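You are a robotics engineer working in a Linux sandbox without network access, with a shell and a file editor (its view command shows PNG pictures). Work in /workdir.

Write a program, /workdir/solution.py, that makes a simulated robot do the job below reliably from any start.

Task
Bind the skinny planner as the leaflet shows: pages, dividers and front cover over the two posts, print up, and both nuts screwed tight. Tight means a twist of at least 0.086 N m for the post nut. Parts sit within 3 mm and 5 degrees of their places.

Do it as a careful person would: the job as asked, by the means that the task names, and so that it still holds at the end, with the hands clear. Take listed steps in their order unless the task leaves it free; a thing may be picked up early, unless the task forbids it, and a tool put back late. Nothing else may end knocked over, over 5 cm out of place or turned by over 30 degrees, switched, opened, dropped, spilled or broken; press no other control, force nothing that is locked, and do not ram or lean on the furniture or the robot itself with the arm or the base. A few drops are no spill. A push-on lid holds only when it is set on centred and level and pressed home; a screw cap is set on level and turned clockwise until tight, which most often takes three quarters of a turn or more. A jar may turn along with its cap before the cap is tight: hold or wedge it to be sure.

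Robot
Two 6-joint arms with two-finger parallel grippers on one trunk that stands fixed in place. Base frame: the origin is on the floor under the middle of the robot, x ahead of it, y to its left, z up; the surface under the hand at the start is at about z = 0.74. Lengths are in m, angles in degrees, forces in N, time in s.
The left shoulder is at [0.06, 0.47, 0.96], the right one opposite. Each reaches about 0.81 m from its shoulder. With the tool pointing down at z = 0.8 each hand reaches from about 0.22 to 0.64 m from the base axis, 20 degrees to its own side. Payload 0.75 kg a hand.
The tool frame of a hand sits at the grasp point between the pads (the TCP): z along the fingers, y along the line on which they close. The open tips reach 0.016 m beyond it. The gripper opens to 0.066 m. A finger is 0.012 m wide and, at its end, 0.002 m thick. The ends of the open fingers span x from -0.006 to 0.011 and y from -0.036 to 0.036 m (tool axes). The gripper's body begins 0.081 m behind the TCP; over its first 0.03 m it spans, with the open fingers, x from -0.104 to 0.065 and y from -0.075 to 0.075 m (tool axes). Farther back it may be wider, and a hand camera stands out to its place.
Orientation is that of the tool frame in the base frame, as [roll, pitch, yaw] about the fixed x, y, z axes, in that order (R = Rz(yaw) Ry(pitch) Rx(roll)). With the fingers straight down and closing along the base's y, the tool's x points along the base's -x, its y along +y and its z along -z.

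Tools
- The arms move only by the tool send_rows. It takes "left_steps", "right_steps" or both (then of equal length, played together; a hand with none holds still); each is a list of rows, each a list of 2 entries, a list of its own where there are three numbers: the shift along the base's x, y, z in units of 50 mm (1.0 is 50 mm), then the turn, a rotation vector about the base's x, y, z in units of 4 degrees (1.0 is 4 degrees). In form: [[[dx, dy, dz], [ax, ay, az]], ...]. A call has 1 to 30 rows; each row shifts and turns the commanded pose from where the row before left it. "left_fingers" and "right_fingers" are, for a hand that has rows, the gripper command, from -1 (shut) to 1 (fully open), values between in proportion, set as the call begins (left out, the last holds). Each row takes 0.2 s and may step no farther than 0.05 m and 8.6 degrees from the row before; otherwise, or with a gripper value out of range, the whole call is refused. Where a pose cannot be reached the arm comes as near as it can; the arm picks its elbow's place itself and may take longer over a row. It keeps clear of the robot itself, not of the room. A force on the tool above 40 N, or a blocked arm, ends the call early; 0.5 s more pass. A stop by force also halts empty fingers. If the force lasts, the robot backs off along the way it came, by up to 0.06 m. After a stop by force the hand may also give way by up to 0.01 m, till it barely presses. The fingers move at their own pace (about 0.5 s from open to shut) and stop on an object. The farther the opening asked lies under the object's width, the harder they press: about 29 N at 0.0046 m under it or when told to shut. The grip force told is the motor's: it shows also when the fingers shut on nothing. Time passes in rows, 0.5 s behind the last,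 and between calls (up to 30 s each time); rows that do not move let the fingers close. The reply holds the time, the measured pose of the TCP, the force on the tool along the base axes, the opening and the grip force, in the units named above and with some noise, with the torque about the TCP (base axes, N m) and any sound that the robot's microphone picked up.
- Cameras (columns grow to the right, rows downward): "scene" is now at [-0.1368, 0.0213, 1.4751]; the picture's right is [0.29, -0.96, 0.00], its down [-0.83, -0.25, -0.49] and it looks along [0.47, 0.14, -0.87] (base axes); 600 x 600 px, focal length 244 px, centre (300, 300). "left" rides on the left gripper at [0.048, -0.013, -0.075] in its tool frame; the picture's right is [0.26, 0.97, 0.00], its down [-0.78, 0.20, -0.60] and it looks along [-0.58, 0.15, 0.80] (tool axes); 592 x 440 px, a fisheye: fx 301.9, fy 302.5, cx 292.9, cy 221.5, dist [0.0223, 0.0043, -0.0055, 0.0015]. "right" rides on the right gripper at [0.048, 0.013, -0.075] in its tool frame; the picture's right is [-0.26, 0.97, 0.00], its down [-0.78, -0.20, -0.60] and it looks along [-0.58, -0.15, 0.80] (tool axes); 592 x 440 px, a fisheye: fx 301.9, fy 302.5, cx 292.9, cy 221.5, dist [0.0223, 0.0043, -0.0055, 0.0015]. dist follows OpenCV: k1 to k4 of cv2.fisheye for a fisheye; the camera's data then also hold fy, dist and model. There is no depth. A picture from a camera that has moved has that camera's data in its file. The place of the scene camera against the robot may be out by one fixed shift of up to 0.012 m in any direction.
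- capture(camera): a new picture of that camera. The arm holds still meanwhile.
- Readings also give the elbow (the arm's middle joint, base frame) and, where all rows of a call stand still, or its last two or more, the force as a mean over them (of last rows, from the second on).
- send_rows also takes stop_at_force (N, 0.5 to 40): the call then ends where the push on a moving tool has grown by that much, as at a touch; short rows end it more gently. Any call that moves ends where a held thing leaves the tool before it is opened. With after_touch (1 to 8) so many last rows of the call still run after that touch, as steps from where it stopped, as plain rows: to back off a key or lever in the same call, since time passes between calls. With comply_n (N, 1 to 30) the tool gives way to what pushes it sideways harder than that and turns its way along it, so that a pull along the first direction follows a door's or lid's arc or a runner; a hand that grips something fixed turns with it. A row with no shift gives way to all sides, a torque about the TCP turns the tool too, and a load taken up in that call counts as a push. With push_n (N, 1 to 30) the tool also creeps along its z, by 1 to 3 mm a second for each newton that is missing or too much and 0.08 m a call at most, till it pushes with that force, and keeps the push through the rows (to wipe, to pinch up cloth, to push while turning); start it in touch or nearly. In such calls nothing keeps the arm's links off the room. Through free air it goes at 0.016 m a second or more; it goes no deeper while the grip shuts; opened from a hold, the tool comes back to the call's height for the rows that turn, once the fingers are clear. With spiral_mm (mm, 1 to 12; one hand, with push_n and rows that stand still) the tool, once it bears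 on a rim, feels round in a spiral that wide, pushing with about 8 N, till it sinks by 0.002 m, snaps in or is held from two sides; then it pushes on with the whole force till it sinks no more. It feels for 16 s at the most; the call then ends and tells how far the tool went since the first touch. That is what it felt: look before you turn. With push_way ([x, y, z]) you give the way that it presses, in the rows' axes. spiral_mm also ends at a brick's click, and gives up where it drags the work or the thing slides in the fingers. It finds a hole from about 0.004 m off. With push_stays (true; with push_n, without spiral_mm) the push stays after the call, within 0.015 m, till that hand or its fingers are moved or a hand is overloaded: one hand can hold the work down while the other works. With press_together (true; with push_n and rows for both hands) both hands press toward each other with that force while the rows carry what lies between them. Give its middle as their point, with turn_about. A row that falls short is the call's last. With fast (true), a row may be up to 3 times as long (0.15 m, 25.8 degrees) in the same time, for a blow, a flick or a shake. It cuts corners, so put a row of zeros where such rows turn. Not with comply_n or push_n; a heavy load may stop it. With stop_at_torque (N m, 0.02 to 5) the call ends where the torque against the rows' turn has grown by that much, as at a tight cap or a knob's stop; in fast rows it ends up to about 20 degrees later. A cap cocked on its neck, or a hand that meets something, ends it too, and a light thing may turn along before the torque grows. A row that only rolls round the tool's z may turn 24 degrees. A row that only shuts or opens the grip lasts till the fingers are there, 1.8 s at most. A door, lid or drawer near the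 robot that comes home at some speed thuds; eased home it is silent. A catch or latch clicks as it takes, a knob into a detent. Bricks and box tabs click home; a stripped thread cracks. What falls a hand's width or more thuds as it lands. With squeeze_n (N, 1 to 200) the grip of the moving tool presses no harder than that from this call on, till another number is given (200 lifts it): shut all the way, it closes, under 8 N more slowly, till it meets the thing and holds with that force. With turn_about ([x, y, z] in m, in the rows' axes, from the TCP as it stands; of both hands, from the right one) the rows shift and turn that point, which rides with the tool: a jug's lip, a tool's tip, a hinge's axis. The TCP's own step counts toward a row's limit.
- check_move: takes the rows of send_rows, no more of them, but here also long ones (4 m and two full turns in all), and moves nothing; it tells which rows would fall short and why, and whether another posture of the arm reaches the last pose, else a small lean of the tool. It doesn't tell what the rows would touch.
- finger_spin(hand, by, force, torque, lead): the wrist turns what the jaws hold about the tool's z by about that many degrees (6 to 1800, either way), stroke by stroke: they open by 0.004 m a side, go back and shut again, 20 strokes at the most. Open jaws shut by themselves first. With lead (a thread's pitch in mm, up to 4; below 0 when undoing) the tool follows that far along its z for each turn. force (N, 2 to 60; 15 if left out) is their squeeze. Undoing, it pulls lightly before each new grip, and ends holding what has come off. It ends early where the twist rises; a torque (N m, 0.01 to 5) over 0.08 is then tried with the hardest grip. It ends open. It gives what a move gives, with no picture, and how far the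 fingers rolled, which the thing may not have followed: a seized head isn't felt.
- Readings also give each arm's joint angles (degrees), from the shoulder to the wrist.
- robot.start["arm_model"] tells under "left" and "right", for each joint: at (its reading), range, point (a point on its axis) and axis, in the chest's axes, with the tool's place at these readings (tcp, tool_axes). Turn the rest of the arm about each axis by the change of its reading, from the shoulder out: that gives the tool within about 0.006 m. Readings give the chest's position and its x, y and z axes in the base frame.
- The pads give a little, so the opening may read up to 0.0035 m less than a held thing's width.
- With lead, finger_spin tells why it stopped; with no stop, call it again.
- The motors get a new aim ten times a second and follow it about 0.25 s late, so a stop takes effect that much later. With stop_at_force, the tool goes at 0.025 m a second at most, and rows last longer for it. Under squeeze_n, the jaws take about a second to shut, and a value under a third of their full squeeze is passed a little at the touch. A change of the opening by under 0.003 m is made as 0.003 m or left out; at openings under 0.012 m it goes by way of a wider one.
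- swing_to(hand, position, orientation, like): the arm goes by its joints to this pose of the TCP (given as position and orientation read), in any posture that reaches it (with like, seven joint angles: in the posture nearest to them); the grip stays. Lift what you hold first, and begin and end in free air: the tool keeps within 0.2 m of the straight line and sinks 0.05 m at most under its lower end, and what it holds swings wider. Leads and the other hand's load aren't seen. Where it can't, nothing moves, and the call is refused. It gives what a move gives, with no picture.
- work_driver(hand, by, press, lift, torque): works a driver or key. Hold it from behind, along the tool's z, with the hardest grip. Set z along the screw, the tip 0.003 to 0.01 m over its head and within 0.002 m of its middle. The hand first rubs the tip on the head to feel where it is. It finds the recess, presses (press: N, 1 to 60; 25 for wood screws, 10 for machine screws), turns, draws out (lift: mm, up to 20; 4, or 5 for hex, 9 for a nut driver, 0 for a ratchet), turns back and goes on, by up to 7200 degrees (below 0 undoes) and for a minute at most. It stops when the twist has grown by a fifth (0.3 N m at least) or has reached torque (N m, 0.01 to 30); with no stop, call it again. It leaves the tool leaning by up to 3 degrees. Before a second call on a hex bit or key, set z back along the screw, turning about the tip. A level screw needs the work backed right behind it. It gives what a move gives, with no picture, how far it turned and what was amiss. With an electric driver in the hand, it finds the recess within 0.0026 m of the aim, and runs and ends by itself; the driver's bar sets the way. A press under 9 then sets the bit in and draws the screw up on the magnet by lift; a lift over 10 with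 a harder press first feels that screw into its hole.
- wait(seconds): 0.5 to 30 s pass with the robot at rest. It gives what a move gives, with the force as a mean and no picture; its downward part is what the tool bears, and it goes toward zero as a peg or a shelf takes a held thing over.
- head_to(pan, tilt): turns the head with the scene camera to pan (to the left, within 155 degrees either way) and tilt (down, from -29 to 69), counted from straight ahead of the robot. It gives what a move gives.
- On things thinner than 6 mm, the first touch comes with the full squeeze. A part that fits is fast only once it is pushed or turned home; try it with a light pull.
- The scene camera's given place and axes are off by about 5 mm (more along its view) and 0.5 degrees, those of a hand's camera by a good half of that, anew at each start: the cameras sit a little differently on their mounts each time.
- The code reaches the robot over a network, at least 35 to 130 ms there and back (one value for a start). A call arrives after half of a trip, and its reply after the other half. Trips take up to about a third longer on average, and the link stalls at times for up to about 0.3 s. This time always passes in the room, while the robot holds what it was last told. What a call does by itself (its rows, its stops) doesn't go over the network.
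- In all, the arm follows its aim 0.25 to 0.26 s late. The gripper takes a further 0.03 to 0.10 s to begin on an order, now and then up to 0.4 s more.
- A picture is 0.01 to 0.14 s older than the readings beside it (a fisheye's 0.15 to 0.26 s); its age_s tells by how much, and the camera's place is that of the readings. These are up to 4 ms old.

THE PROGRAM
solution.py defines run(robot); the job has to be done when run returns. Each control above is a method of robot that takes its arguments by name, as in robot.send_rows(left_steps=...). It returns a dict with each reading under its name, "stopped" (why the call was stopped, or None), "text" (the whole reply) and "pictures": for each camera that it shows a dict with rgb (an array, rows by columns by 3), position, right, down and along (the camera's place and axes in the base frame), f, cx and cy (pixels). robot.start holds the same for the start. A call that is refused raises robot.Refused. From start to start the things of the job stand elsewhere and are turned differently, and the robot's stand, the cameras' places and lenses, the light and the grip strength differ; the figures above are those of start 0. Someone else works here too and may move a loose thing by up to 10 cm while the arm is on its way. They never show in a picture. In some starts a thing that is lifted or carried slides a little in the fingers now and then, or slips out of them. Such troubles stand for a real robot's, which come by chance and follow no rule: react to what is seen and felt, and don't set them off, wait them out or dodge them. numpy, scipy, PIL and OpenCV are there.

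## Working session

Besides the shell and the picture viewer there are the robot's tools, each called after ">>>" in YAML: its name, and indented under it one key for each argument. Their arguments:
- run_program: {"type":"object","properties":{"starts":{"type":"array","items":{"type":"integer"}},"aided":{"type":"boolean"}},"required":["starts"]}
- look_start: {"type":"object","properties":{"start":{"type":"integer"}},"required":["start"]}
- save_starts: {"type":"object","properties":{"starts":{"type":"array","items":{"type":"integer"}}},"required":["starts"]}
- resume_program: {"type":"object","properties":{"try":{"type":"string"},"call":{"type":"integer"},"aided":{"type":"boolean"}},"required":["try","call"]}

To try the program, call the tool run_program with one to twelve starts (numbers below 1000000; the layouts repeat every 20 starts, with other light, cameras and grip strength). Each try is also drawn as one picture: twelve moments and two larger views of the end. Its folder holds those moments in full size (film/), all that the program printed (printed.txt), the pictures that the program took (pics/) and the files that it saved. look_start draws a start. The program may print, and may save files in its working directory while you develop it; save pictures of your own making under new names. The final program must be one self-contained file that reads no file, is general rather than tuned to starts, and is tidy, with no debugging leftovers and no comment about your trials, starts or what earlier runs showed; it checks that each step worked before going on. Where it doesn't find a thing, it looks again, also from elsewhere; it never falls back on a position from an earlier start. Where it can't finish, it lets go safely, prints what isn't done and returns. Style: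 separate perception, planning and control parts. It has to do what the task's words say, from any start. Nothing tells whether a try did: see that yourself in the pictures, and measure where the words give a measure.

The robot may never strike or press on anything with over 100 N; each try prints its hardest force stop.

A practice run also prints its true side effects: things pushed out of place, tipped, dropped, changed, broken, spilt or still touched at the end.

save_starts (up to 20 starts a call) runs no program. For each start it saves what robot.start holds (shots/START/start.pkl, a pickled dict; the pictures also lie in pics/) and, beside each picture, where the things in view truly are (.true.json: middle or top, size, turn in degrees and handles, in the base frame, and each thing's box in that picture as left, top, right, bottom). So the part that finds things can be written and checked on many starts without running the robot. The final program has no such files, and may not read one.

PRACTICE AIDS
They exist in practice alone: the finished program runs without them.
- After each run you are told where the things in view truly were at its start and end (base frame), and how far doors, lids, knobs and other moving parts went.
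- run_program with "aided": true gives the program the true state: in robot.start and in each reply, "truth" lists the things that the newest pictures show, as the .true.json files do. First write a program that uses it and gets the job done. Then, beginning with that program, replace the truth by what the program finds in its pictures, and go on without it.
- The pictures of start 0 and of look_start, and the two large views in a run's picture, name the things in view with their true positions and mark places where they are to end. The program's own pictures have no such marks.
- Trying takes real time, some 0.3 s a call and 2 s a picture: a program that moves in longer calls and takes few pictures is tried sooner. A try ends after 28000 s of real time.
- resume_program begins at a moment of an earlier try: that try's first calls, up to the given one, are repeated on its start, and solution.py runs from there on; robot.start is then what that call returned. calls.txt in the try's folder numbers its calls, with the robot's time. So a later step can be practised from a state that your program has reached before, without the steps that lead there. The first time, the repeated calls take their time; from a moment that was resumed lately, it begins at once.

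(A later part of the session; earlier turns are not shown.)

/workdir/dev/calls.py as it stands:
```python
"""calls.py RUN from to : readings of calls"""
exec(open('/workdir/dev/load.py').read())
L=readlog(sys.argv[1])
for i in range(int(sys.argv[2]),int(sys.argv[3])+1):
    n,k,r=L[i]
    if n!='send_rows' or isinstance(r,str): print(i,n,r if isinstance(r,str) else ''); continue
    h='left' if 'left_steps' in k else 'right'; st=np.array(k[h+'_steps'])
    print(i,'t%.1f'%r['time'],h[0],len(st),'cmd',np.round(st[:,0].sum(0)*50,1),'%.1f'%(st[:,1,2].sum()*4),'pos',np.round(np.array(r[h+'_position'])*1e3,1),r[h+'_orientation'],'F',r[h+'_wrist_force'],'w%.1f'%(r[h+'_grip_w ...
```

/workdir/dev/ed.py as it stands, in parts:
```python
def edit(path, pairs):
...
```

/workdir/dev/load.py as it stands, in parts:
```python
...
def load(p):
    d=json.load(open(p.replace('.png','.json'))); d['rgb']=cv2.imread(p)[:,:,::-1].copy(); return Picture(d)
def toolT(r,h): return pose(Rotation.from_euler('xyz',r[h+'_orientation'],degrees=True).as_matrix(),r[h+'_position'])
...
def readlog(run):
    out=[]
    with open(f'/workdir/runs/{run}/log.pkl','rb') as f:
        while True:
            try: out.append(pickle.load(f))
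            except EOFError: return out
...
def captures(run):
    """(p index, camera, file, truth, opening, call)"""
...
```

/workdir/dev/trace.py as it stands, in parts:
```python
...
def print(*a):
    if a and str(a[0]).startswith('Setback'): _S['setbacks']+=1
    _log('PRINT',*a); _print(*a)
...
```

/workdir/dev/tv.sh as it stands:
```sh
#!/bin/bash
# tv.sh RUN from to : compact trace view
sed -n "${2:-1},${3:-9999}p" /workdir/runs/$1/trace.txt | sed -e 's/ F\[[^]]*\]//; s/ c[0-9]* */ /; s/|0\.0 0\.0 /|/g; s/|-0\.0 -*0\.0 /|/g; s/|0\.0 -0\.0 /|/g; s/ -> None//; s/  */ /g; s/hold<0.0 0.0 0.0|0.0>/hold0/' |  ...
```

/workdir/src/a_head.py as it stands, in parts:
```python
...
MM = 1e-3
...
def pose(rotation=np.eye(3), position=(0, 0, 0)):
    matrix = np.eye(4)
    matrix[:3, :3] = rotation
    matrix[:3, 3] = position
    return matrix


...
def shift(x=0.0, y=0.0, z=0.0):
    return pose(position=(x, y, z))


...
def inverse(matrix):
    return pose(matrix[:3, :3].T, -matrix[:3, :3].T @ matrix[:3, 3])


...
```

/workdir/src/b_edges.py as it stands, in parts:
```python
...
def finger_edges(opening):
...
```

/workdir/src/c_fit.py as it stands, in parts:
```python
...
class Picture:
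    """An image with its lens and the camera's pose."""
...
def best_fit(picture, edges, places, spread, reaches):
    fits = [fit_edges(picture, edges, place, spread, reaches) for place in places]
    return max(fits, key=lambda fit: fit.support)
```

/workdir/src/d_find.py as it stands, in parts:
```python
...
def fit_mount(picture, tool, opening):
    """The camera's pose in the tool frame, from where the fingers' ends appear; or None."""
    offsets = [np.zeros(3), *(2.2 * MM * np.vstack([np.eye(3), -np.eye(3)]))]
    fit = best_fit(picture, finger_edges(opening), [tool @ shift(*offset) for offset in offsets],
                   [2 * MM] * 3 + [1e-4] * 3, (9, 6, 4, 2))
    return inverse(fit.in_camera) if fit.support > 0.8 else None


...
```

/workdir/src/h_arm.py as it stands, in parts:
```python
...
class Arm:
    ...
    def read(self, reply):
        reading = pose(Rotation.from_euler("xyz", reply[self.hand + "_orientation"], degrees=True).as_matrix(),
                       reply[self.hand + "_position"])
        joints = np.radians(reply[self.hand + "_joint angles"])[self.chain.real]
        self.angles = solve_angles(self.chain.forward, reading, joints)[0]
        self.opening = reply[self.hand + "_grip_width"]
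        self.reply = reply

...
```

```bash
cd /workdir && sed -n '468,620p' runs/022_start200/trace.txt | grep "turn_nut\|face_nut\|NOTE" | cut -c1-210; python dev/calls.py 022_start200 918 925; python dev/calls.py 022_start200 1052 1058
```

```text
1513.5 c898  p194     = face_nut nut in tool [ 0.7 -1.1  9.9] z 787.5 planner <345.6 270.0 767.0|0.0 0.0 -36.1>
1522.3 c904  p194     = turn_nut 210/212 t0.060 p8 free left 92 z787.5 w13.6 F[-4.4 1.7 2.4] T0.14 -> z786.6 w13.6 F[-0.4 0.9 1.9] T0.04
1528.4 c909  p195   = face_nut nut in tool [ 2.1 -2.6 10. ] z 787.2 planner <346.9 278.6 767.0|0.0 0.0 -43.6>
1542.4 c918  p195   = turn_nut 30/30 t0.090 p15 free left 69 z779.6 w13.6 F[1.8 -0.1 6.8] T0.01 -> z779.6 w13.4 F[1.2 -0.5 3.3] T0.17
1548.1 c923  p196   = face_nut nut in tool [ 0.7  1.5 11.6] z 788.7 planner <345.8 277.5 767.0|0.0 0.0 -43.4>
1550.0 c924  p196   = turn_nut 0/30 t0.090 p15 ERR left 69 
1580.5 c941  p200   = face_nut nut in tool [-0.5  2.9  9.2] z 786.3 planner <348.7 275.9 767.0|0.0 0.0 -43.7>
1595.7 c950  p200   = turn_nut 29/30 t0.090 p15 free left 39 z779.2 w13.6 F[1.6 -0.4 7.8] T0.00 -> z779.3 w13.6 F[0.5 0.4 7.8] T0.20
1605.3 c960  p204   = face_nut nut in tool [-0.   0.5  9.9] z 787.0 planner <345.5 279.4 767.0|0.0 0.0 -45.8>
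1620.6 c969  p204   = turn_nut 30/30 t0.090 p15 free left 11 z779.3 w13.8 F[1.8 -0.7 6.3] T-0.02 -> z779.2 w13.8 F[1.7 -2.2 8.7] T0.14
1639.0 c982  p208   = face_nut nut in tool [ 1.5 -1.9 11.2] z 788.3 planner <343.1 286.9 767.0|0.0 0.0 -50.8>
1640.9 c983  p208   = turn_nut 0/30 t0.090 p15 ERR left 16 
1664.9 c999  p213   = face_nut nut in tool [ 2.7 -1.9 10.8] z 787.9 planner <335.3 292.7 767.0|0.0 0.0 -49.7>
1679.3 c1008 p213   = turn_nut 24/30 t0.090 p15 STOP left -8 z780.1 w13.8 F[1.4 -3.2 5.1] T-0.02 -> z779.9 w13.8 F[0.0 0.0 -0.9] T-0.22
1695.1 c1020 p217   = face_nut nut in tool [ 3.3 -0.5  9.5] z 786.6 planner <332.1 300.2 767.0|0.0 0.0 -54.6>
1710.3 c1029 p217   = turn_nut 31/30 t0.090 p15 free left -34 z779.5 w13.8 F[1.4 -1.8 4.7] T0.00 -> z779.5 w13.8 F[2.0 -0.5 4.8] T0.00
1720.9 c1039 p221   = face_nut nut in tool [ 3.  -1.3 10.6] z 787.6 planner <328.4 309.0 767.0|0.0 0.0 -60.4>
1735.1 c1048 p221   = turn_nut 30/30 t0.090 p15 free left -59 z779.7 w13.8 F[-3.9 1.8 3.0] T0.14 -> z779.4 w13.6 F[1.8 -2.2 4.9] T0.17
1746.0 c1057 p224   = face_nut nut in tool [ 1.9  0.4 11.6] z 788.6 planner <335.7 323.9 767.0|0.0 0.0 -85.2>
1748.1 c1058 p224   NOTE send_rows stopped in row 3 (left hand): the held thing left the tool; the commanded pose is now the measured one
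1748.1 c1058 p224   = turn_nut 0/30 t0.120 p19 ERR left -34 
1769.2 c1075 p230   = face_nut nut in tool [ 0.7 -1.1  9.3] z 786.3 planner <334.7 322.2 767.0|0.0 0.0 -83.3>
1784.5 c1084 p230   = turn_nut 30/30 t0.150 p19 free left -65 z779.1 w13.4 F[4.4 -4.3 11.8] T0.06 -> z779.1 w13.4 F[3.2 -3.7 11.9] T0.16
1790.3 c1089 p231   = face_nut nut in tool [0.1 1.7 9.3] z 786.3 planner <334.2 325.2 767.0|0.0 0.0 -83.0>
1805.3 c1098 p231   = turn_nut 31/30 t0.300 p19 free left -96 z779.2 w13.6 F[-1.9 0.6 11.7] T-0.03 -> z779.0 w13.4 F[-2.9 1.5 16.5] T0.12
1811.2 c1103 p232   = face_nut nut in tool [ 0.8  1.7 10.3] z 787.3 planner <333.9 327.5 767.0|0.0 0.0 -84.0>
1825.2 c1112 p232   = turn_nut 30/30 t0.300 p19 free left -125 z779.3 w13.8 F[1.2 -1.5 10.5] T-0.03 -> z779.2 w13.6 F[-0.3 0.0 15.1] T0.23
1831.0 c1117 p233   = face_nut nut in tool [ 1.7 -0.8  9.9] z 786.9 planner <333.8 327.2 767.0|0.0 0.0 -84.7>
1844.8 c1126 p233   = turn_nut 30/30 t0.300 p19 free left -155 z779.1 w13.8 F[-1.0 0.3 9.7] T0.05 -> z778.9 w13.6 F[3.4 -4.5 11.5] T0.12
1850.7 c1131 p234   = face_nut nut in tool [ 3.5  0.3 11.1] z 788.1 planner <332.5 328.0 767.0|0.0 0.0 -86.5>
1863.5 c1140 p234   = turn_nut 30/30 t0.300 p19 free left -184 z779.4 w13.8 F[-2.2 1.3 8.4] T0.06 -> z779.1 w13.6 F[0.2 -2.0 8.2] T0.07
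1873.0 c1149 p237   = face_nut nut in tool [ 2.1 -0.  10. ] z 787.0 planner <328.0 332.5 767.0|0.0 0.0 -87.9>
1888.6 c1158 p237   = turn_nut 30/30 t0.120 p19 free left -212 z779.1 w13.4 F[1.2 0.6 7.7] T0.07 -> z778.8 w13.4 F[0.7 -1.3 8.2] T0.27
1916.3 c1175 p241   = face_nut nut in tool [ 1.9 -0.4 11. ] z 788.0 planner <325.8 337.0 767.0|0.0 0.0 -89.3>
1929.4 c1184 p241   = turn_nut 30/30 t0.300 p19 free left -242 z779.1 w13.8 F[5.7 -2.8 9.3] T0.10 -> z779.1 w13.6 F[-3.8 -0.4 7.1] T0.14
1939.1 c1194 p245   = face_nut nut in tool [ 0.9 -0.3 10.6] z 787.6 planner <321.4 341.0 767.0|0.0 0.0 -91.0>
1954.2 c1203 p245   = turn_nut 30/30 t0.300 p19 free left -271 z779.8 w13.4 F[2.7 -2.1 4.4] T0.02 -> z779.9 w12.6 F[-5.2 3.0 9.3] T0.28
1969.8 c1213 p247   = face_nut nut in tool [ 0.5 -0.3 10.4] z 787.4 planner <323.3 348.5 767.0|0.0 0.0 -98.7>
1984.6 c1222 p247   = turn_nut 31/30 t0.300 p19 free left -294 z779.4 w12.6 F[1.9 -1.1 4.3] T0.04 -> z779.1 w11.9 F[-4.3 2.2 8.5] T0.07
1994.2 c1232 p251   = face_nut nut in tool [-0.3 -0.1 10.5] z 787.5 planner <322.6 352.3 767.0|0.0 0.0 -100.3>
918 t1542.4 l 1 cmd [ 4.7 -4.2 15.9] -0.2 pos [381.2 270.6 794.7] [-179.3, -2.0, 39.8] F [0.9, -0.4, -5.5] w20.6 
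919 t1543.8 l 3 cmd [0. 0. 0.] 0.0 pos [382.3 269.8 796. ] [-179.7, -2.1, 39.8] F [2.3, -2.6, -4.9] w50.5 
920 t1544.7 l 2 cmd [ 0. -0.  0.] 21.3 pos [382.1 270.6 796. ] [179.6, -2.3, 60.4] F [1.5, 0.3, -5.2] w50.5 
921 t1547.3 l 10 cmd [ -9.3   2.2 -15.7] 3.2 pos [379.4 268.2 791.5] [-178.7, -0.9, 63.8] F [2.7, -0.1, 4.7] w50.5 
922 t1548.1 l 1 cmd [ 5.5 -1.   7.6] -0.5 pos [378.9 269.  791.8] [-178.4, -1.0, 63.7] F [-0.6, 0.7, -1.9] w50.5 
923 capture 
924 t1550.0 l 3 cmd [0. 0. 0.] 0.0 pos [380.1 268.  793. ] [-178.7, -1.0, 63.7] F [-0.5, 0.9, -1.1] w0.0 
925 t1551.3 l 3 cmd [0. 0. 0.] 0.0 pos [380.4 268.3 793.1] [-178.8, -1.1, 63.6] F [-0.3, 0.4, -1.0] w20.1 
1052 t1741.0 l 1 cmd [ 6.7 -0.5  7.1] -0.5 pos [360.2 290.4 791.6] [177.9, -0.5, -133.5] F [-4.6, 1.0, -1.3] w50.7 
1053 capture 
1054 capture 
1055 t1745.3 l 13 cmd [-11.1   2.7  -7.5] -24.2 pos [356.5 292.4 791.4] [178.7, -1.7, -157.7] F [0.0, 0.1, 2.8] w50.7 
1056 t1746.0 l 1 cmd [ 6.  -0.6  7.1] -0.4 pos [354.7 292.4 791.9] [178.4, -2.2, -157.7] F [-4.9, 1.0, -1.9] w50.7 
1057 capture 
1058 t1748.1 l 3 cmd [0. 0. 0.] 0.0 pos [356.2 291.6 792.6] [178.7, -2.1, -157.9] F [-0.7, 0.2, -0.3] w0.0 stopped in row 3 (left hand): the held thing left the tool; the commanded pose is now the measured one
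```

```bash
cd /workdir && dev/tv.sh 022_start200 105 206 190 | grep -v "sight_posts\|choose_leg\|spot_\|overview"
```

```text
 288.2 p55 > bind_sheet week pages
 293.6 p57 = sight_sheet week pages <331.7 429.1 763.0|-1.3> -> fit 1.00 <328.2 428.5 763.5|0.1 0.1 -1.4> 
 303.1 p57 = pick week pages leg 0.2 left hold0 <328.2 428.4 763.3|-1.4>-><346.2 252.9 780.0|70.1> last toolT<324.9 428.4 819.1|-0.3 0.5 -1.0> w55.3 gripT<-2.9 0.0 5.1|0.0> 
 303.1 p57 > thread_sheet 
 307.1 p58 TRUE weekpage(427,252,796|70,t3)
 307.1 p59 = sight_held week pages <433.8 249.1 800.7|1.0 -0.5 70.1> -> fit 0.94 <434.1 250.1 798.7|1.3 2.3 70.1> 
 307.1 p59 = look_with_load -> . toolT<432.9 246.3 805.8|1.0 -0.5 70.1> w55.3 gripT<-4.3 0.0 6.9|-0.3 -2.8 0.1> 
 307.1 p59 = sight_stack teal divider <346.2 252.9 751.0|70.1> -> fit 0.97 <346.4 251.7 751.5|-0.2 0.0 70.1> 
 344.8 p59 = set_on left T<344.1 248.1 784.9|-0.3 -2.8 70.2> err [ 0. 0.8 -3.1 0.3 0.4 -0. ] 
 344.8 p60 TRUE backcove(337,255,759|70,t3) notepage(339,255,747|70,t3) tealtab(340,260,751|70,t3) weekpage(340,255,774|70,t9)
 344.8 p61 = sight_held week pages <345.4 252.9 775.3|0.5 -0.2 70.1> -> fit 0.94 <345.8 252.8 777.0|8.6 0.0 70.0> 
 344.8 p61 = look_with_load -> . toolT<344.0 248.8 782.3|0.2 -3.1 70.1> w55.1 gripT<-4.3 1.1 5.2|-8.4 -3.0 0.7> 
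 348.1 p62 TRUE backcove(338,255,757|70,t0) notepage(339,255,745|70,t0) tealtab(340,260,749|70,t0) weekpage(427,250,810|70,t1)
 348.1 p62 = sight_held week pages <433.2 248.0 812.8|0.1 -0.3 69.8> -> fit 0.91 <433.2 248.0 812.8|0.4 -0.2 69.7> 
 348.1 p62 = look_with_load -> . toolT<430.7 244.3 818.0|-8.3 -3.3 70.4> w55.1 gripT<-4.3 1.1 5.2|-8.7 -3.1 0.7> 
 348.1 p62 ! thread_sheet Setback the week pages sits askew between the fingers
 348.1 p62 ! bind_sheet Setback the week pages sits askew between the fingers
 348.1 p62 PRINT Setback: the week pages sits askew between the fingers.
 350.6 p62 NOTE send_rows stopped in row 4 (left hand): the held thing left the tool; the commanded pose is now the measured one
 350.6 p62 PRINT Setback: the left arm fell short (stopped in row 4 (left hand): the held thing left the tool; the commanded pose is now the measured one).
 353.3 p62 > bind_sheet week pages
 356.6 p63 TRUE weekpage(411,271,742|63,t0)
 360.2 p65 = sight_sheet week pages <412.8 268.2 763.0|63.6> -> fit 0.99 <417.6 269.6 745.0|-0.5 0.1 63.3> 
 386.0 p67 = sight_sheet week pages <417.6 269.6 745.0|-0.5 0.1 63.3> -> fit 1.00 <418.0 269.5 745.2|-0.3 0.2 63.2> 
 396.6 p67 ! pick Setback the fingers didn't close on the week pages
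 396.6 p67 ! bind_sheet Setback the fingers didn't close on the week pages
 396.6 p67 PRINT Setback: the fingers didn't close on the week pages.
 401.4 p67 > bind_sheet week pages
 406.4 p68 TRUE weekpage(421,265,742|60,t0)
 410.2 p70 = sight_sheet week pages <422.1 261.5 763.0|59.9> -> fit 1.00 <427.4 263.2 745.0|-0.3 0.1 60.0> 
 428.7 p71 = sight_sheet week pages <427.4 263.2 745.0|-0.3 0.1 60.0> -> fit 1.00 <427.6 263.7 745.1|-0.4 0.2 60.0> 
 438.7 p71 NOTE send_rows stopped in row 3 (left hand): the held thing left the tool; the commanded pose is now the measured one
 438.7 p71 ! pick Setback the left arm fell short (stopped in row 3 (left hand): the held thing left the tool; the commanded pose is now the measured one)
 438.7 p71 ! bind_sheet Setback the left arm fell short (stopped in row 3 (left hand): the held thing left the tool; the commanded pose is now the measured one)
 438.7 p71 PRINT Setback: the left arm fell short (stopped in row 3 (left hand): the held thing left the tool; the commanded pose is now the measured one).
 442.8 p71 > bind_sheet week pages
 448.5 p72 TRUE weekpage(416,267,742|61,t0)
 452.0 p74 = sight_sheet week pages <418.3 263.2 763.0|61.3> -> fit 1.00 <423.2 265.5 745.0|-0.5 0.0 61.2> 
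 469.9 p76 = sight_sheet week pages <423.2 265.5 745.0|-0.5 0.0 61.2> -> fit 1.00 <423.0 266.2 745.1|-0.3 0.1 61.2> 
 480.5 p76 ! pick Setback the fingers didn't close on the week pages
 480.5 p76 ! bind_sheet Setback the fingers didn't close on the week pages
 480.5 p76 PRINT Setback: the fingers didn't close on the week pages.
 485.1 p76 > bind_sheet week pages
 494.4 p80 = sight_sheet week pages <418.9 262.6 763.0|61.0> -> fit 1.00 <423.9 265.0 745.1|-0.5 0.1 60.9> 
 512.6 p81 = sight_sheet week pages <423.9 265.0 745.1|-0.5 0.1 60.9> -> fit 1.00 <424.0 265.4 745.1|-0.3 0.2 61.0> 
 523.3 p81 = pick week pages leg 3.1 left hold<0.0 0.0 0.0|180.0> <424.0 265.4 745.1|-0.3 0.2 61.0>-><346.2 251.9 780.0|70.1> last toolT<420.7 269.6 816.6|-0.5 -0.1 -119.1> w55.3 gripT<1.4 0
 523.3 p81 > thread_sheet 
 525.7 p82 TRUE weekpage(253,255,809|70,t1)
 525.7 p82 = sight_held week pages <258.9 254.5 810.1|-1.2 0.1 69.9> -> fit 0.88 <258.9 254.6 811.7|-1.5 0.3 69.9> 
 525.7 p82 = look_with_load -> . toolT<259.2 255.9 821.8|1.2 -0.1 -110.1> w55.3 gripT<1.3 -0.1 10.2|-0.4 0.2 179.9> 
 525.7 p82 = sight_stack teal divider <346.2 251.9 751.0|70.1> -> fit 0.95 <343.5 254.6 751.0|0.1 0.1 69.7> 
 547.2 p82 = set_on left T<344.0 255.9 788.2|-0.4 0.2 -110.4> err [-2.3 1.4 -2.3 0.3 0.3 -0.1] 
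 547.2 p83 TRUE notepage(336,256,745|69,t0) weekpage(335,257,773|69,t1)
 547.2 p83 = sight_held week pages <341.0 256.0 775.9|0.4 -0.2 69.5> -> fit 0.96 <340.9 255.9 775.8|0.4 -0.2 69.5> 
 547.2 p83 = look_with_load -> . toolT<341.6 257.1 786.1|-0.8 0.3 -110.6> w55.3 gripT<1.4 -0.1 10.2|-0.4 0.2 179.9> 
 553.3 p83 = lower_and_let_go <343.5 254.6 756.0|69.7> 0.0025 toolT<346.4 255.1 821.8|-0.5 0.2 -110.0> w66.0 
 553.3 p84 TRUE weekpage(337,254,753|70,t0)
 553.3 p85 = sight_sheet week pages <343.5 254.6 756.0|69.7> -> fit 0.91 <343.1 253.2 756.3|-0.2 0.2 69.9> 
 553.3 p85 = note_if_bound week pages <343.1 253.2 756.3|-0.2 0.2 69.9> -> True 
 553.3 p85 > bind_sheet orange divider
 558.5 p87 = sight_sheet orange divider <347.7 37.6 761.0|-3.9> -> fit 1.00 <357.3 27.8 762.8|-0.6 -0.1 -5.0> 
 562.0 p88 = sight_sheet orange divider <356.7 28.7 761.3|-5.0> -> fit 1.00 <356.7 28.6 761.3|-0.3 0.1 -5.0> 
 571.6 p88 = pick orange divider leg 0.3 left hold0 <356.7 28.7 761.1|-5.0>-><343.1 253.2 778.0|69.9> last toolT<356.2 34.7 814.7|0.8 0.1 -5.2> w55.3 gripT<0.0 0.0 6.5|0.0> 
 571.6 p88 > thread_sheet 
 575.4 p89 TRUE orantab(426,254,816|70,t1)
 575.4 p90 = sight_held orange divider <429.7 247.7 814.6|-0.4 0.8 70.1> -> fit 0.95 <429.9 248.1 817.7|-1.3 0.9 69.8> 
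 575.4 p90 = look_with_load -> . toolT<429.7 247.8 821.1|-0.4 0.8 70.1> w55.3 gripT<-0.4 -0.0 3.4|0.9 -0.1 0.3> 
 575.4 p90 = sight_stack week pages <343.1 253.2 756.0|69.9> -> fit 0.90 <342.4 253.1 756.0|-0.1 0.0 69.9> 
 612.8 p90 = set_on left T<342.1 253.3 779.4|0.9 -0.1 70.3> err [-0.2 0.7 -2.4 0.1 0.3 0.1] 
 612.8 p91 TRUE backcove(334,256,757|70,t0) tealtab(336,261,749|69,t0) weekpage(334,255,753|70,t0) orantab(339,262,772|70,t10)
 612.8 p92 = sight_held orange divider <341.7 254.4 773.9|0.3 -0.1 70.0> -> fit 0.99 <342.2 255.6 773.8|10.0 -0.1 70.1> 
 612.8 p92 = look_with_load -> . toolT<341.6 254.0 777.3|1.3 -0.2 70.3> w54.2 gripT<-1.7 0.6 3.4|-8.7 -0.1 0.3> 
 616.1 p93 TRUE orantab(428,254,812|69,t1)
 616.1 p94 = sight_held orange divider <431.0 248.1 813.7|0.2 -0.4 69.1> -> fit 0.94 <431.0 248.2 813.7|0.5 -0.3 69.1> 
 616.1 p94 = look_with_load -> . toolT<429.9 246.7 817.1|-8.5 -0.4 69.4> w54.2 gripT<-1.7 0.6 3.4|-9.0 -0.1 0.3> 
 616.1 p94 ! thread_sheet Setback the orange divider sits askew between the fingers
 616.1 p94 ! bind_sheet Setback the orange divider sits askew between the fingers
 616.1 p94 PRINT Setback: the orange divider sits askew between the fingers.
 620.7 p94 > put_down <356.7 28.7 761.0|-5.0>
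```

```bash
cd /workdir && sed -n '150,180p' src/b_edges.py; grep -n "def fit_mount" -B22 -A22 src/[cde]*.py | cut -d- -f3- | cut -c1-150; for r in runs/022_*; do echo -n "$r: "; grep "turn_nut [0-9]*/30" $r/trace.txt | grep -o " z7[0-9.]*" | sed 's/ z//' | sort -n | awk '{a[NR]=$1} END{printf "%s %s %s  ", a[1], a[int(NR/2)], a[NR]}'; grep "= calibrate" $r/trace.txt | head -1 | grep -o "err.*" | cut -c1-150; done
```

```text
    return np.array(edges)


DOWN = pose(np.diag([-1.0, 1.0, -1.0]))
TIP_DEPTH = 16 * MM
FULL_OPENING = 66 * MM
HAND_BODY = np.c_[box(-104, 65, -75, 75), [-81] * 4] * MM
# The outline of a finger's end, in millimetres in the tool frame, from its pad outwards.
FINGER_INNER = [(-15.75, 3.87, -24), (-1.57, 0, 16), (7.6, 0, 16)]
FINGER_OUTER = [(8.2, 2.19, 16), (12.3, 10.54, -4)]


def finger_corners(opening, side):
    return (np.array(FINGER_INNER + FINGER_OUTER) + [0, opening / MM / 2, 0]) * [1, side, 1]


def finger_ends(opening):
    """The corners of both fingers' ends, in the tool frame."""
    return np.vstack([finger_corners(opening, side)[1:4] for side in (1, -1)]) * MM


def finger_edges(opening):
    edges = []
    for side in (1, -1):
        up_inside, far, near, outside, up_outside = finger_corners(opening, side)
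        edges += [line_edges(far, near, (0, -side, 0), -1, trim=1, pitch=0.7),
                  line_edges(far, up_inside, (-1, 0, 0), -1, trim=3),
                  line_edges(outside, up_outside, (1, 0, 0), -1, trim=2, pitch=1)]
    return np.vstack(edges)


def hide_fingers(picture, mount, opening):
    """Marks the two wedges of a hand camera's picture that its fingers fill."""
    for side in (1, -1):
        wedge = picture.project(carry(inverse(mount), finger_corners(opening, side) * MM))
        wedge[0] += 900 * unit(wedge[0] - wedge[1])
        wedge[-1] += 900 * unit(wedge[-1] - wedge[-2])
        picture.hide(wedge)


def hide_part(picture, part, place):
    """Marks what a part in the hand covers."""
    corners = part.underside(place)
    corners = np.vstack([corners, corners + part.thickness * place[:3, 2]])
    shares = np.linspace(0, 1, 8)[:, None, None]
    points = (corners + shares * (np.roll(corners, 1, 0) - corners)).reshape(-1, 3)
    picture.hide(cv2.convexHull(picture.pixels_of(points).astype(np.float32))[:, 0])


src/d_find.py:19:def fit_mount(picture, tool, opening):
    """The camera's pose in the tool frame, from where the fingers' ends appear; or None."""
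    offsets = [np.zeros(3), *(2.2 * MM * np.vstack([np.eye(3), -np.eye(3)]))]
    fit = best_fit(picture, finger_edges(opening), [tool @ shift(*offset) for offset in offsets],
                   [2 * MM] * 3 + [1e-4] * 3, (9, 6, 4, 2))
    return inverse(fit.in_camera) if fit.support > 0.8 else None


def contrast_features(image):
    """Brightness and two hues as logarithms, so that exposure and colour cast only add to them."""
    red, green, blue = np.moveaxis(np.log(np.maximum(np.asarray(image, np.float32), 0) + 25), -1, 0)
    return np.stack([(red + green + blue) / 3, 2 * (red - green), 2 * (blue - green)], -1)


def appearance(image, part):
    """What a part is searched by. Round a plain sheet, all colours that are far from its own count alike."""
    if not part.is_plain:
        return contrast_features(image)
    way = (contrast_features(image) - contrast_features(part.colour)) * np.float32([0.5, 1, 1])
    far = np.linalg.norm(way, axis=-1, keepdims=True)
    return np.concatenate([way / (0.3 + far), far ** 2 / (0.04 + far ** 2)], -1)


runs/022_start200: 778.8 779.3 782.4  err [ 0.   0.3  0.9  0.3 -3.  -3.2  0.   0.5  0.3 -0.  -0.1  0. ] mount [0.4 2.9 2.2] miss 0.19 
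runs/022_start202: 782.5 783.2 783.9  err [-0.  -0.3  0.5  1.7  1.  -2.   0.   0.2  0.1  0.1  0.2  0. ] mount [-0.1 -0.2  0.1] miss 0.16 
runs/022_start203: 781.8 782.4 783.3  err [-0.   0.1  0.1 -2.  -0.3  0.4  0.   0.2  0.5 -0.3  0.4  0. ] mount [-0.1 -0.3 -0.2] miss 0.40 
runs/022_start205: 782.8 783.5 784.3  err [ 0.  -0.3  0.6 -2.7 -3.1 -0.1  0.   0.1 -0.2  0.   0.   0. ] mount [-0.2 -0.3 -0.2] miss 0.28 
runs/022_start210: 782.8 782.9 783.9  err [-0.  -0.1 -0.3  0.3 -1.2  2.6  0.  -0.3  0.  -0.  -0.   0. ] mount [-0.1 -0.3 -0.3] miss 0.23 
runs/022_start214:     err [ 0.  -0.6  0.6  3.7  2.6  2.9  0.  -0.3  0.5 -0.1  0.1  0. ] mount [ 0.  -0.1 -0.6] miss 0.32 
runs/022_start217: 780.8 781.6 782.7  err [ 0.  -0.1 -0.1  1.5  0.7  0.3  0.  -0.  -0.1  0.1  0.1  0. ] mount [-0.6 -0.3  0.1] miss 0.28 
runs/022_start219: 783.3 783.6 784.0  err [-0.   0.   0.  -0.9  1.2  1.7  0.  -0.   0.3 -0.   0.2 -0. ] mount [-0.  -0.4 -0.3] miss 0.30 
runs/022_start301: 781.1 782.2 783.4  err [-0.  -0.2  0.2  2.9  2.2 -4.3  0.  -0.1  0.5 -0.1  0.1 -0. ] mount [ 0.1  0.1 -0.2] miss 0.30 
runs/022_start318: 781.4 781.8 782.2  err [-0.   0.3 -0.1 -3.4  0.1 -1.   0.   0.4 -0.2 -0.1 -0.  -0. ] mount [-0.3 -0.4 -0.4] miss 0.19 
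runs/022_start7: 781.6 782.3 782.9  err [ 0.   0.6 -1.4  1.1 -0.   0.7  0.  -0.1  0.  -0.  -0.1 -0. ] mount [ 0.3 -0.1 -0.1] miss 0.34 
runs/022_start9: 782.6 783.1 783.7  err [-0.   0.   0.2 -2.4  1.1  2.9  0.   0.1  0.1 -0.1  0.2  0. ] mount [-0.3 -0.3 -0.3] miss 0.42 
```

```bash
cd /workdir && cat > dev/mounts.py <<'EOF'
"""mounts.py RUN... : finger fits in the first hand pictures"""
exec(open('/workdir/dev/load.py').read())
for run in sys.argv[1:]:
  s=readlog(run)[0][2]
  for cam in ('left','right'):
    C=[c for c in captures(run) if c[1]==cam and c[4]>.065][:14:2]
    p0=s['pictures'][cam]; told=inverse(toolT(s,cam))@Picture(p0).pose; o=[]
    for p,_,f,T,w,i in C:
        pic=load(f); tool=pic.pose@inverse(told)
        offsets = [np.zeros(3), *(2.2 * MM * np.vstack([np.eye(3), -np.eye(3)]))]
        fit = best_fit(pic, finger_edges(w), [tool @ shift(*x) for x in offsets],[2 * MM] * 3 + [1e-4] * 3, (9, 6, 4, 2))
        o.append('%.2f(%.1f %.1f %.1f)'%(fit.support,*((inverse(fit.in_camera)-told)[:3,3]*1e3)))
    print(run[4:],cam[0],' '.join(o))
EOF
python dev/mounts.py 022_start200 022_start217 022_start318 022_start205 022_start219 022_start301
```

```text
start200 l 0.58(-3.8 2.7 1.2) 0.53(-3.3 2.9 0.2) 0.62(-4.0 2.5 2.0) 0.61(-4.0 2.5 1.8) 0.60(-4.0 2.5 2.0) 0.58(-4.0 2.5 2.0) 0.53(-3.2 3.0 -0.3)
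start200 r 0.95(-2.0 -1.6 0.3) 0.90(-2.1 -1.6 0.5) 0.80(-2.0 -1.5 0.2) 0.65(-2.0 -1.5 0.1) 0.99(-2.0 -1.6 0.3) 0.87(-2.0 -1.5 0.3) 0.95(-2.0 -1.5 0.2)
start217 l 0.95(-5.3 -0.5 1.8) 0.99(-5.3 -0.5 1.9) 1.00(-5.3 -0.5 1.8) 1.00(-5.3 -0.5 1.8) 0.99(-5.3 -0.5 1.8) 1.00(-5.3 -0.5 1.7) 1.00(-5.3 -0.5 1.8)
start217 r 1.00(-2.5 -1.7 -2.4) 0.91(-2.5 -1.7 -2.4) 0.85(-2.5 -1.6 -2.4) 0.95(-2.5 -1.7 -2.4) 0.85(-2.5 -1.7 -2.4) 0.99(-2.6 -1.7 -2.4) 0.98(-2.5 -1.6 -2.4)
start318 l 1.00(-0.6 0.2 5.2) 1.00(-0.6 0.2 5.2) 1.00(-0.6 0.2 5.3) 0.98(-0.6 0.2 5.3) 0.99(-0.6 0.2 5.2) 0.99(-0.5 0.2 5.2) 0.95(-0.6 0.2 5.2)
start318 r 1.00(1.6 0.3 1.6) 0.95(1.7 0.3 1.5) 0.95(1.7 0.3 1.5) 0.81(1.7 0.3 1.5) 0.99(1.6 0.3 1.6) 0.92(1.7 0.3 1.6) 0.92(1.6 0.3 1.7)
start205 l 0.95(-2.9 3.1 1.4) 1.00(-2.9 3.1 1.4) 0.99(-2.9 3.0 1.4) 1.00(-2.9 3.0 1.4) 0.99(-2.9 3.1 1.4) 0.98(-2.9 3.1 1.4) 0.94(-2.8 3.0 1.3)
start205 r 0.99(-0.5 -1.5 0.7) 0.97(-0.5 -1.5 0.8) 0.93(-0.4 -1.4 0.6) 0.85(-0.4 -1.5 0.7) 0.99(-0.5 -1.5 0.8) 0.85(-0.5 -1.5 0.7) 0.96(-0.5 -1.5 0.8)
start219 l 0.95(0.7 0.9 -1.2) 0.98(0.6 1.0 -1.2) 0.99(0.6 1.0 -1.2) 0.98(0.6 0.9 -1.2) 0.99(0.7 0.9 -1.2) 0.95(0.6 1.0 -1.0) 0.96(0.7 0.9 -1.3)
start219 r 0.95(-4.4 -0.9 3.8) 0.85(-4.4 -0.9 3.9) 0.95(-4.4 -0.9 3.9) 0.63(-3.6 0.0 2.1) 1.00(-4.5 -0.9 3.8) 1.00(-4.5 -0.9 3.9) 0.88(-4.5 -0.9 3.8)
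start301 l 0.96(-1.8 -3.8 0.7) 1.00(-1.8 -3.8 0.7) 1.00(-1.8 -3.8 0.7) 1.00(-1.8 -3.8 0.7) 1.00(-1.8 -3.8 0.6) 1.00(-1.8 -3.8 0.6) 0.96(-1.8 -3.8 0.7)
start301 r 0.90(2.1 2.0 1.1) 0.95(2.1 2.0 1.1) 0.95(2.1 2.0 1.1) 0.85(2.0 1.9 1.2) 0.96(2.1 2.0 1.1) 0.91(2.1 2.0 1.2) 0.95(2.1 2.0 1.1)
```

```bash
cd /workdir && sed -n '1,128p' src/c_fit.py | grep -n "def best_fit" -A16; exec 2>&1; python - <<'EOF'
exec(open('/workdir/dev/ed.py').read())
edit('src/d_find.py',[(('    offsets = [np.zeros(3), *(2.2','    return inverse(fit.in_camera) if fit.support > 0.8 else None\n'),
'''    for sideways, along in (((0, -2, 2), (0,)), ((0, -3, 3, -6, 6, -9, 9), (0, -5, 5))):
        starts = [tool @ shift(x * MM, y * MM, z * MM) for x, y, z in product(sideways, sideways, along)]
        fit = best_fit(picture, finger_edges(opening), starts, [3 * MM] * 3 + [1e-4] * 3, (9, 6, 4, 2))
        if fit.support > 0.8:
            return inverse(fit.in_camera)
    return None
''')])
EOF
sed -n 15,32p src/d_find.py; cat dev/ed.py
```

```text
124:def best_fit(picture, edges, places, spread, reaches):
125-    fits = [fit_edges(picture, edges, place, spread, reaches) for place in places]
126-    return max(fits, key=lambda fit: fit.support)
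127-
128-
    points = (corners + shares * (np.roll(corners, 1, 0) - corners)).reshape(-1, 3)
    picture.hide(cv2.convexHull(picture.pixels_of(points).astype(np.float32))[:, 0])


def fit_mount(picture, tool, opening):
    """The camera's pose in the tool frame, from where the fingers' ends appear; or None."""
    for sideways, along in (((0, -2, 2), (0,)), ((0, -3, 3, -6, 6, -9, 9), (0, -5, 5))):
        starts = [tool @ shift(x * MM, y * MM, z * MM) for x, y, z in product(sideways, sideways, along)]
        fit = best_fit(picture, finger_edges(opening), starts, [3 * MM] * 3 + [1e-4] * 3, (9, 6, 4, 2))
        if fit.support > 0.8:
            return inverse(fit.in_camera)
    return None
    return inverse(fit.in_camera) if fit.support > 0.8 else None


def contrast_features(image):
    """Brightness and two hues as logarithms, so that exposure and colour cast only add to them."""
    red, green, blue = np.moveaxis(np.log(np.maximum(np.asarray(image, np.float32), 0) + 25), -1, 0)
def edit(path, pairs):
    s=open(path).read()
    for a,b in pairs:
        if isinstance(a,tuple):
            i=s.index(a[0]); j=len(s) if a[1] is None else s.index(a[1],i); s=s[:i]+b+s[j:]
        else:
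            assert s.count(a)==1,(path,a,s.count(a)); s=s.replace(a,b)
    open(path,'w').write(s)
```

```bash
cd /workdir && python - <<'EOF'
exec(open('/workdir/dev/ed.py').read())
edit('src/d_find.py',[('    return inverse(fit.in_camera) if fit.support > 0.8 else None\n','')])
EOF
cat > dev/mounts.py <<'EOF'
"""mounts.py RUN... : finger fits in the first hand pictures"""
exec(open('/workdir/dev/load.py').read())
import time
cv2.setNumThreads(1)
for run in sys.argv[1:]:
  s=readlog(run)[0][2]
  for cam in ('left','right'):
    C=[c for c in captures(run) if c[1]==cam and c[4]>.065][1:12:2]
    p0=s['pictures'][cam]; told=inverse(toolT(s,cam))@Picture(p0).pose; o=[]; t=time.time()
    for p,_,f,T,w,i in C:
        pic=load(f); m=fit_mount(pic,pic.pose@inverse(told),w)
        if m is not None: o.append((m-told)[:3,3]*1e3)
    o=np.array(o)
    print(run,cam[0],'%d/%d'%(len(o),len(C)),np.median(o,0).round(1) if len(o) else '',np.ptp(o,axis=0).max().round(1) if len(o) else '','%.0fs'%(time.time()-t))
EOF
R=$(ls runs | grep "^0\(18\|19\|20\|21\|22\)_" | awk -F_ '!s[$2]++'); echo $R | wc -w; echo $R | xargs -n 14 -P2 python dev/mounts.py 2>&1 | sort | paste - - | sed 's/start//g'
```

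```text
22
018_200 l 6/6 [-4.9  2.1  4.7] 0.1 1s	018_200 r 5/6 [-2.  -1.5  0.3] 0.1 2s
018_202 l 6/6 [-3.1  0.8 -1.7] 0.3 0s	018_202 r 6/6 [-1.5 -3.5  5.8] 0.1 1s
018_203 l 6/6 [-1.6  1.4  2. ] 0.3 1s	018_203 r 5/6 [0.3 1.1 0.1] 0.1 1s
018_205 l 6/6 [-2.9  3.1  1.5] 0.1 0s	018_205 r 6/6 [-0.5 -1.5  0.8] 0.2 1s
018_207 l 6/6 [0.8 2.3 1.7] 0.1 0s	018_207 r 3/6 [-3.3  0.9  0.6] 0.1 6s
018_209 l 2/6 [-2.3 -0.9  2.6] 0.4 6s	018_209 r 6/6 [ 1.1 -0.4  0.8] 0.2 0s
018_210 l 6/6 [ 4.8  0.8 -0.7] 0.2 1s	018_210 r 6/6 [ 2.   1.4 -3.3] 0.1 0s
018_214 l 6/6 [ 0.2  0.7 -0.9] 0.5 1s	018_214 r 5/6 [ 1.5 -0.9 -0.8] 0.1 1s
018_217 l 6/6 [-5.3 -0.5  1.8] 0.2 1s	018_217 r 6/6 [-2.5 -1.7 -2.5] 0.1 0s
018_219 l 6/6 [ 0.6  1.  -1. ] 0.1 0s	018_219 r 5/6 [-4.5 -0.9  4. ] 0.1 1s
019_6 l 2/6 [-1.2 -0.3 -3.8] 0.1 7s	019_6 r 6/6 [-0.6  1.2 -0.8] 0.2 0s
019_7 l 6/6 [ 0.5 -1.6 -3.3] 0.1 0s	019_7 r 6/6 [0.3 0.7 0.6] 0.1 0s
019_8 l 6/6 [ 2.   2.1 -2.2] 0.2 0s	019_8 r 5/6 [-1.2  0.4  6.2] 0.1 1s
019_9 l 6/6 [ 2.5  1.  -1.6] 0.1 0s	019_9 r 5/6 [-0.7 -2.2  2. ] 0.1 2s
021_301 l 6/6 [-1.8 -3.8  0.7] 0.1 1s	021_301 r 6/6 [2.1 2.  1.1] 0.1 1s
021_304 l 6/6 [ 4.2 -0.6 -5.4] 0.4 0s	021_304 r 3/6 [ 0.5  1.4 -1.2] 1.0 6s
021_311 l 6/6 [-1.3  3.1  1.4] 0.1 1s	021_311 r 5/5 [-0.7  1.6  0.9] 0.1 0s
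021_312 l 6/6 [-1.5  1.  -1. ] 0.2 0s	021_312 r 1/6 [-2.9  1.8  3.6] 0.0 6s
021_313 l 6/6 [1.6 0.4 0.7] 0.4 2s	021_313 r 6/6 [-1.2 -0.6 -3. ] 0.1 1s
021_315 l 6/6 [-2.2  2.3  3.2] 0.1 0s	021_315 r 5/6 [ 3.3 -1.9 -0.8] 0.2 2s
021_316 l 6/6 [ 2.1 -0.4 -1.3] 0.2 1s	021_316 r 5/6 [ 0.1  3.5 -0. ] 0.2 2s
021_318 l 6/6 [-0.6  0.2  5.4] 0.1 0s	021_318 r 6/6 [1.6 0.3 1.6] 0.2 1s
```

```bash
cd /workdir && python - <<'EOF'
exec(open('/workdir/dev/load.py').read())
for run,cam in (('018_start209','left'),('019_start6','left'),('021_start312','right'),('021_start304','right'),('018_start207','right')):
    s=readlog(run)[0][2]
    C=[c for c in captures(run) if c[1]==cam and c[4]>.065][:9]
    p0=s['pictures'][cam]; told=inverse(toolT(s,cam))@Picture(p0).pose; o=[]
    for p,_,f,T,w,i in C:
        pic=load(f); tool=pic.pose@inverse(told)
        starts = [tool @ shift(x * MM, y * MM, z * MM) for x, y, z in product((0,-3,3,-6,6),(0,-3,3,-6,6),(0,-5,5))]
        fit = best_fit(pic, finger_edges(w), starts, [3 * MM] * 3 + [1e-4] * 3, (9, 6, 4, 2))
        o.append('%.2f(%.1f %.1f %.1f)'%(fit.support,*((inverse(fit.in_camera)-told)[:3,3]*1e3)))
    print(run[4:],cam[0],' '.join(o))
EOF
```

```text
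start209 l 0.74(-2.4 -0.9 2.3) 0.78(-2.4 -0.9 2.6) 0.83(-2.4 -0.9 2.7) 0.83(-2.4 -0.9 2.8) 0.73(-2.1 -0.8 2.4) 0.78(-2.3 -0.8 3.3) 0.75(-2.3 -0.9 2.4) 0.85(-2.2 -0.9 2.4) 0.78(-2.4 -0.8 2.6)
start6 l 0.77(-1.3 -0.3 -3.9) 0.78(-1.3 -0.3 -3.6) 0.79(-1.3 -0.3 -3.6) 0.78(-1.3 -0.3 -3.9) 0.78(-1.3 -0.3 -3.9) 0.78(-1.3 -0.3 -3.9) 0.95(-1.2 -0.3 -3.9) 0.95(-1.2 -0.3 -3.9) 0.77(-1.3 -0.3 -3.9)
start312 r 0.79(-3.0 1.8 4.3) 0.77(-3.0 1.7 4.7) 0.80(-3.0 1.8 3.6) 0.78(-3.0 1.8 4.8) 0.79(-3.0 1.8 4.8) 0.80(-3.0 1.8 4.7) 0.82(-3.0 1.8 4.7) 0.67(-3.0 1.7 4.6) 0.62(-3.1 1.7 4.8)
start304 r 0.86(0.5 1.4 -1.8) 0.77(0.5 1.4 -1.2) 0.77(0.5 1.4 -1.2) 0.85(0.5 1.4 -1.7) 0.85(0.5 1.5 -1.7) 0.69(-2.0 -1.2 4.4) 0.66(0.4 1.4 -0.7) 0.81(0.4 1.4 -0.7) 0.81(0.4 1.4 -0.7)
start207 r 0.91(-3.3 0.9 0.8) 0.79(-3.3 0.9 0.7) 0.80(-3.3 0.9 0.7) 0.81(-3.4 0.9 0.6) 0.83(-3.4 0.9 0.7) 0.68(-3.3 0.9 0.3) 0.69(-3.3 0.9 0.4) 0.98(-3.3 0.9 1.0) 0.98(-3.3 0.9 1.0)
```

```bash
cd /workdir && python - <<'EOF'
exec(open('/workdir/dev/ed.py').read())
edit('src/d_find.py',[('''        if fit.support > 0.8:
            return inverse(fit.in_camera)
    return None
''','''        if fit.support > 0.8:
            break
    return inverse(fit.in_camera) if fit.support > 0.7 else None
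''')])
EOF
for s in 210 301 202 203 205 7 9 217 318 214 219; do echo "== $s"; dev/tv.sh 022_start$s 1 9999 250 | grep -n "PRINT Setb" | sed 's/PRINT Setback: //; s/the left arm fell short (stopped in//; s/; the commanded.*//' | cut -c1-110 | awk '{k=$0; sub(/^[0-9]*: *[0-9.]* p[0-9]* /,"",k); if(k!=p) print; p=k}'; done
```

```text
== 210
115: 302.1 p58  row 7 (left hand): the held thing left the tool
205: 570.8 p91  row 10 (left hand): the held thing left the tool
273: 765.3 p117 the nut isn't between the fingers.
414:1205.7 p173 the nut isn't in the fingers as it was taken.
455:1288.6 p183 the nut isn't between the fingers.
494:1379.8 p196 the planner isn't where it was.
518:1410.9 p204 the nut isn't between the fingers.
== 301
241: 657.9 p120 the front cover didn't go onto the posts.
353: 991.7 p168 the nut isn't between the fingers.
446:1325.1 p213 the fingers didn't get down round the nut.
518:1530.0 p245 the nut isn't between the fingers.
== 202
250: 729.2 p115 the nut isn't between the fingers.
== 203
== 205
== 7
386:1048.7 p146 the nut isn't between the fingers.
== 9
170: 411.5 p67 the fingers didn't get down round the front cover.
249: 633.9 p91 the nut isn't between the fingers.
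== 217
470:1321.8 p205 the nut isn't between the fingers.
== 318
190: 452.8 p77 the nut isn't in the fingers as it was taken.
== 214
142: 318.9 p56 the week pages sits askew between the fingers.
312: 679.2 p113  row 7 (left hand): the force on the tool passed its limit at 56 N (the readings are from afte
398: 793.0 p155 the nut can't be found or reached.
== 219
436:1095.7 p167 the nut can't be found or reached.
```

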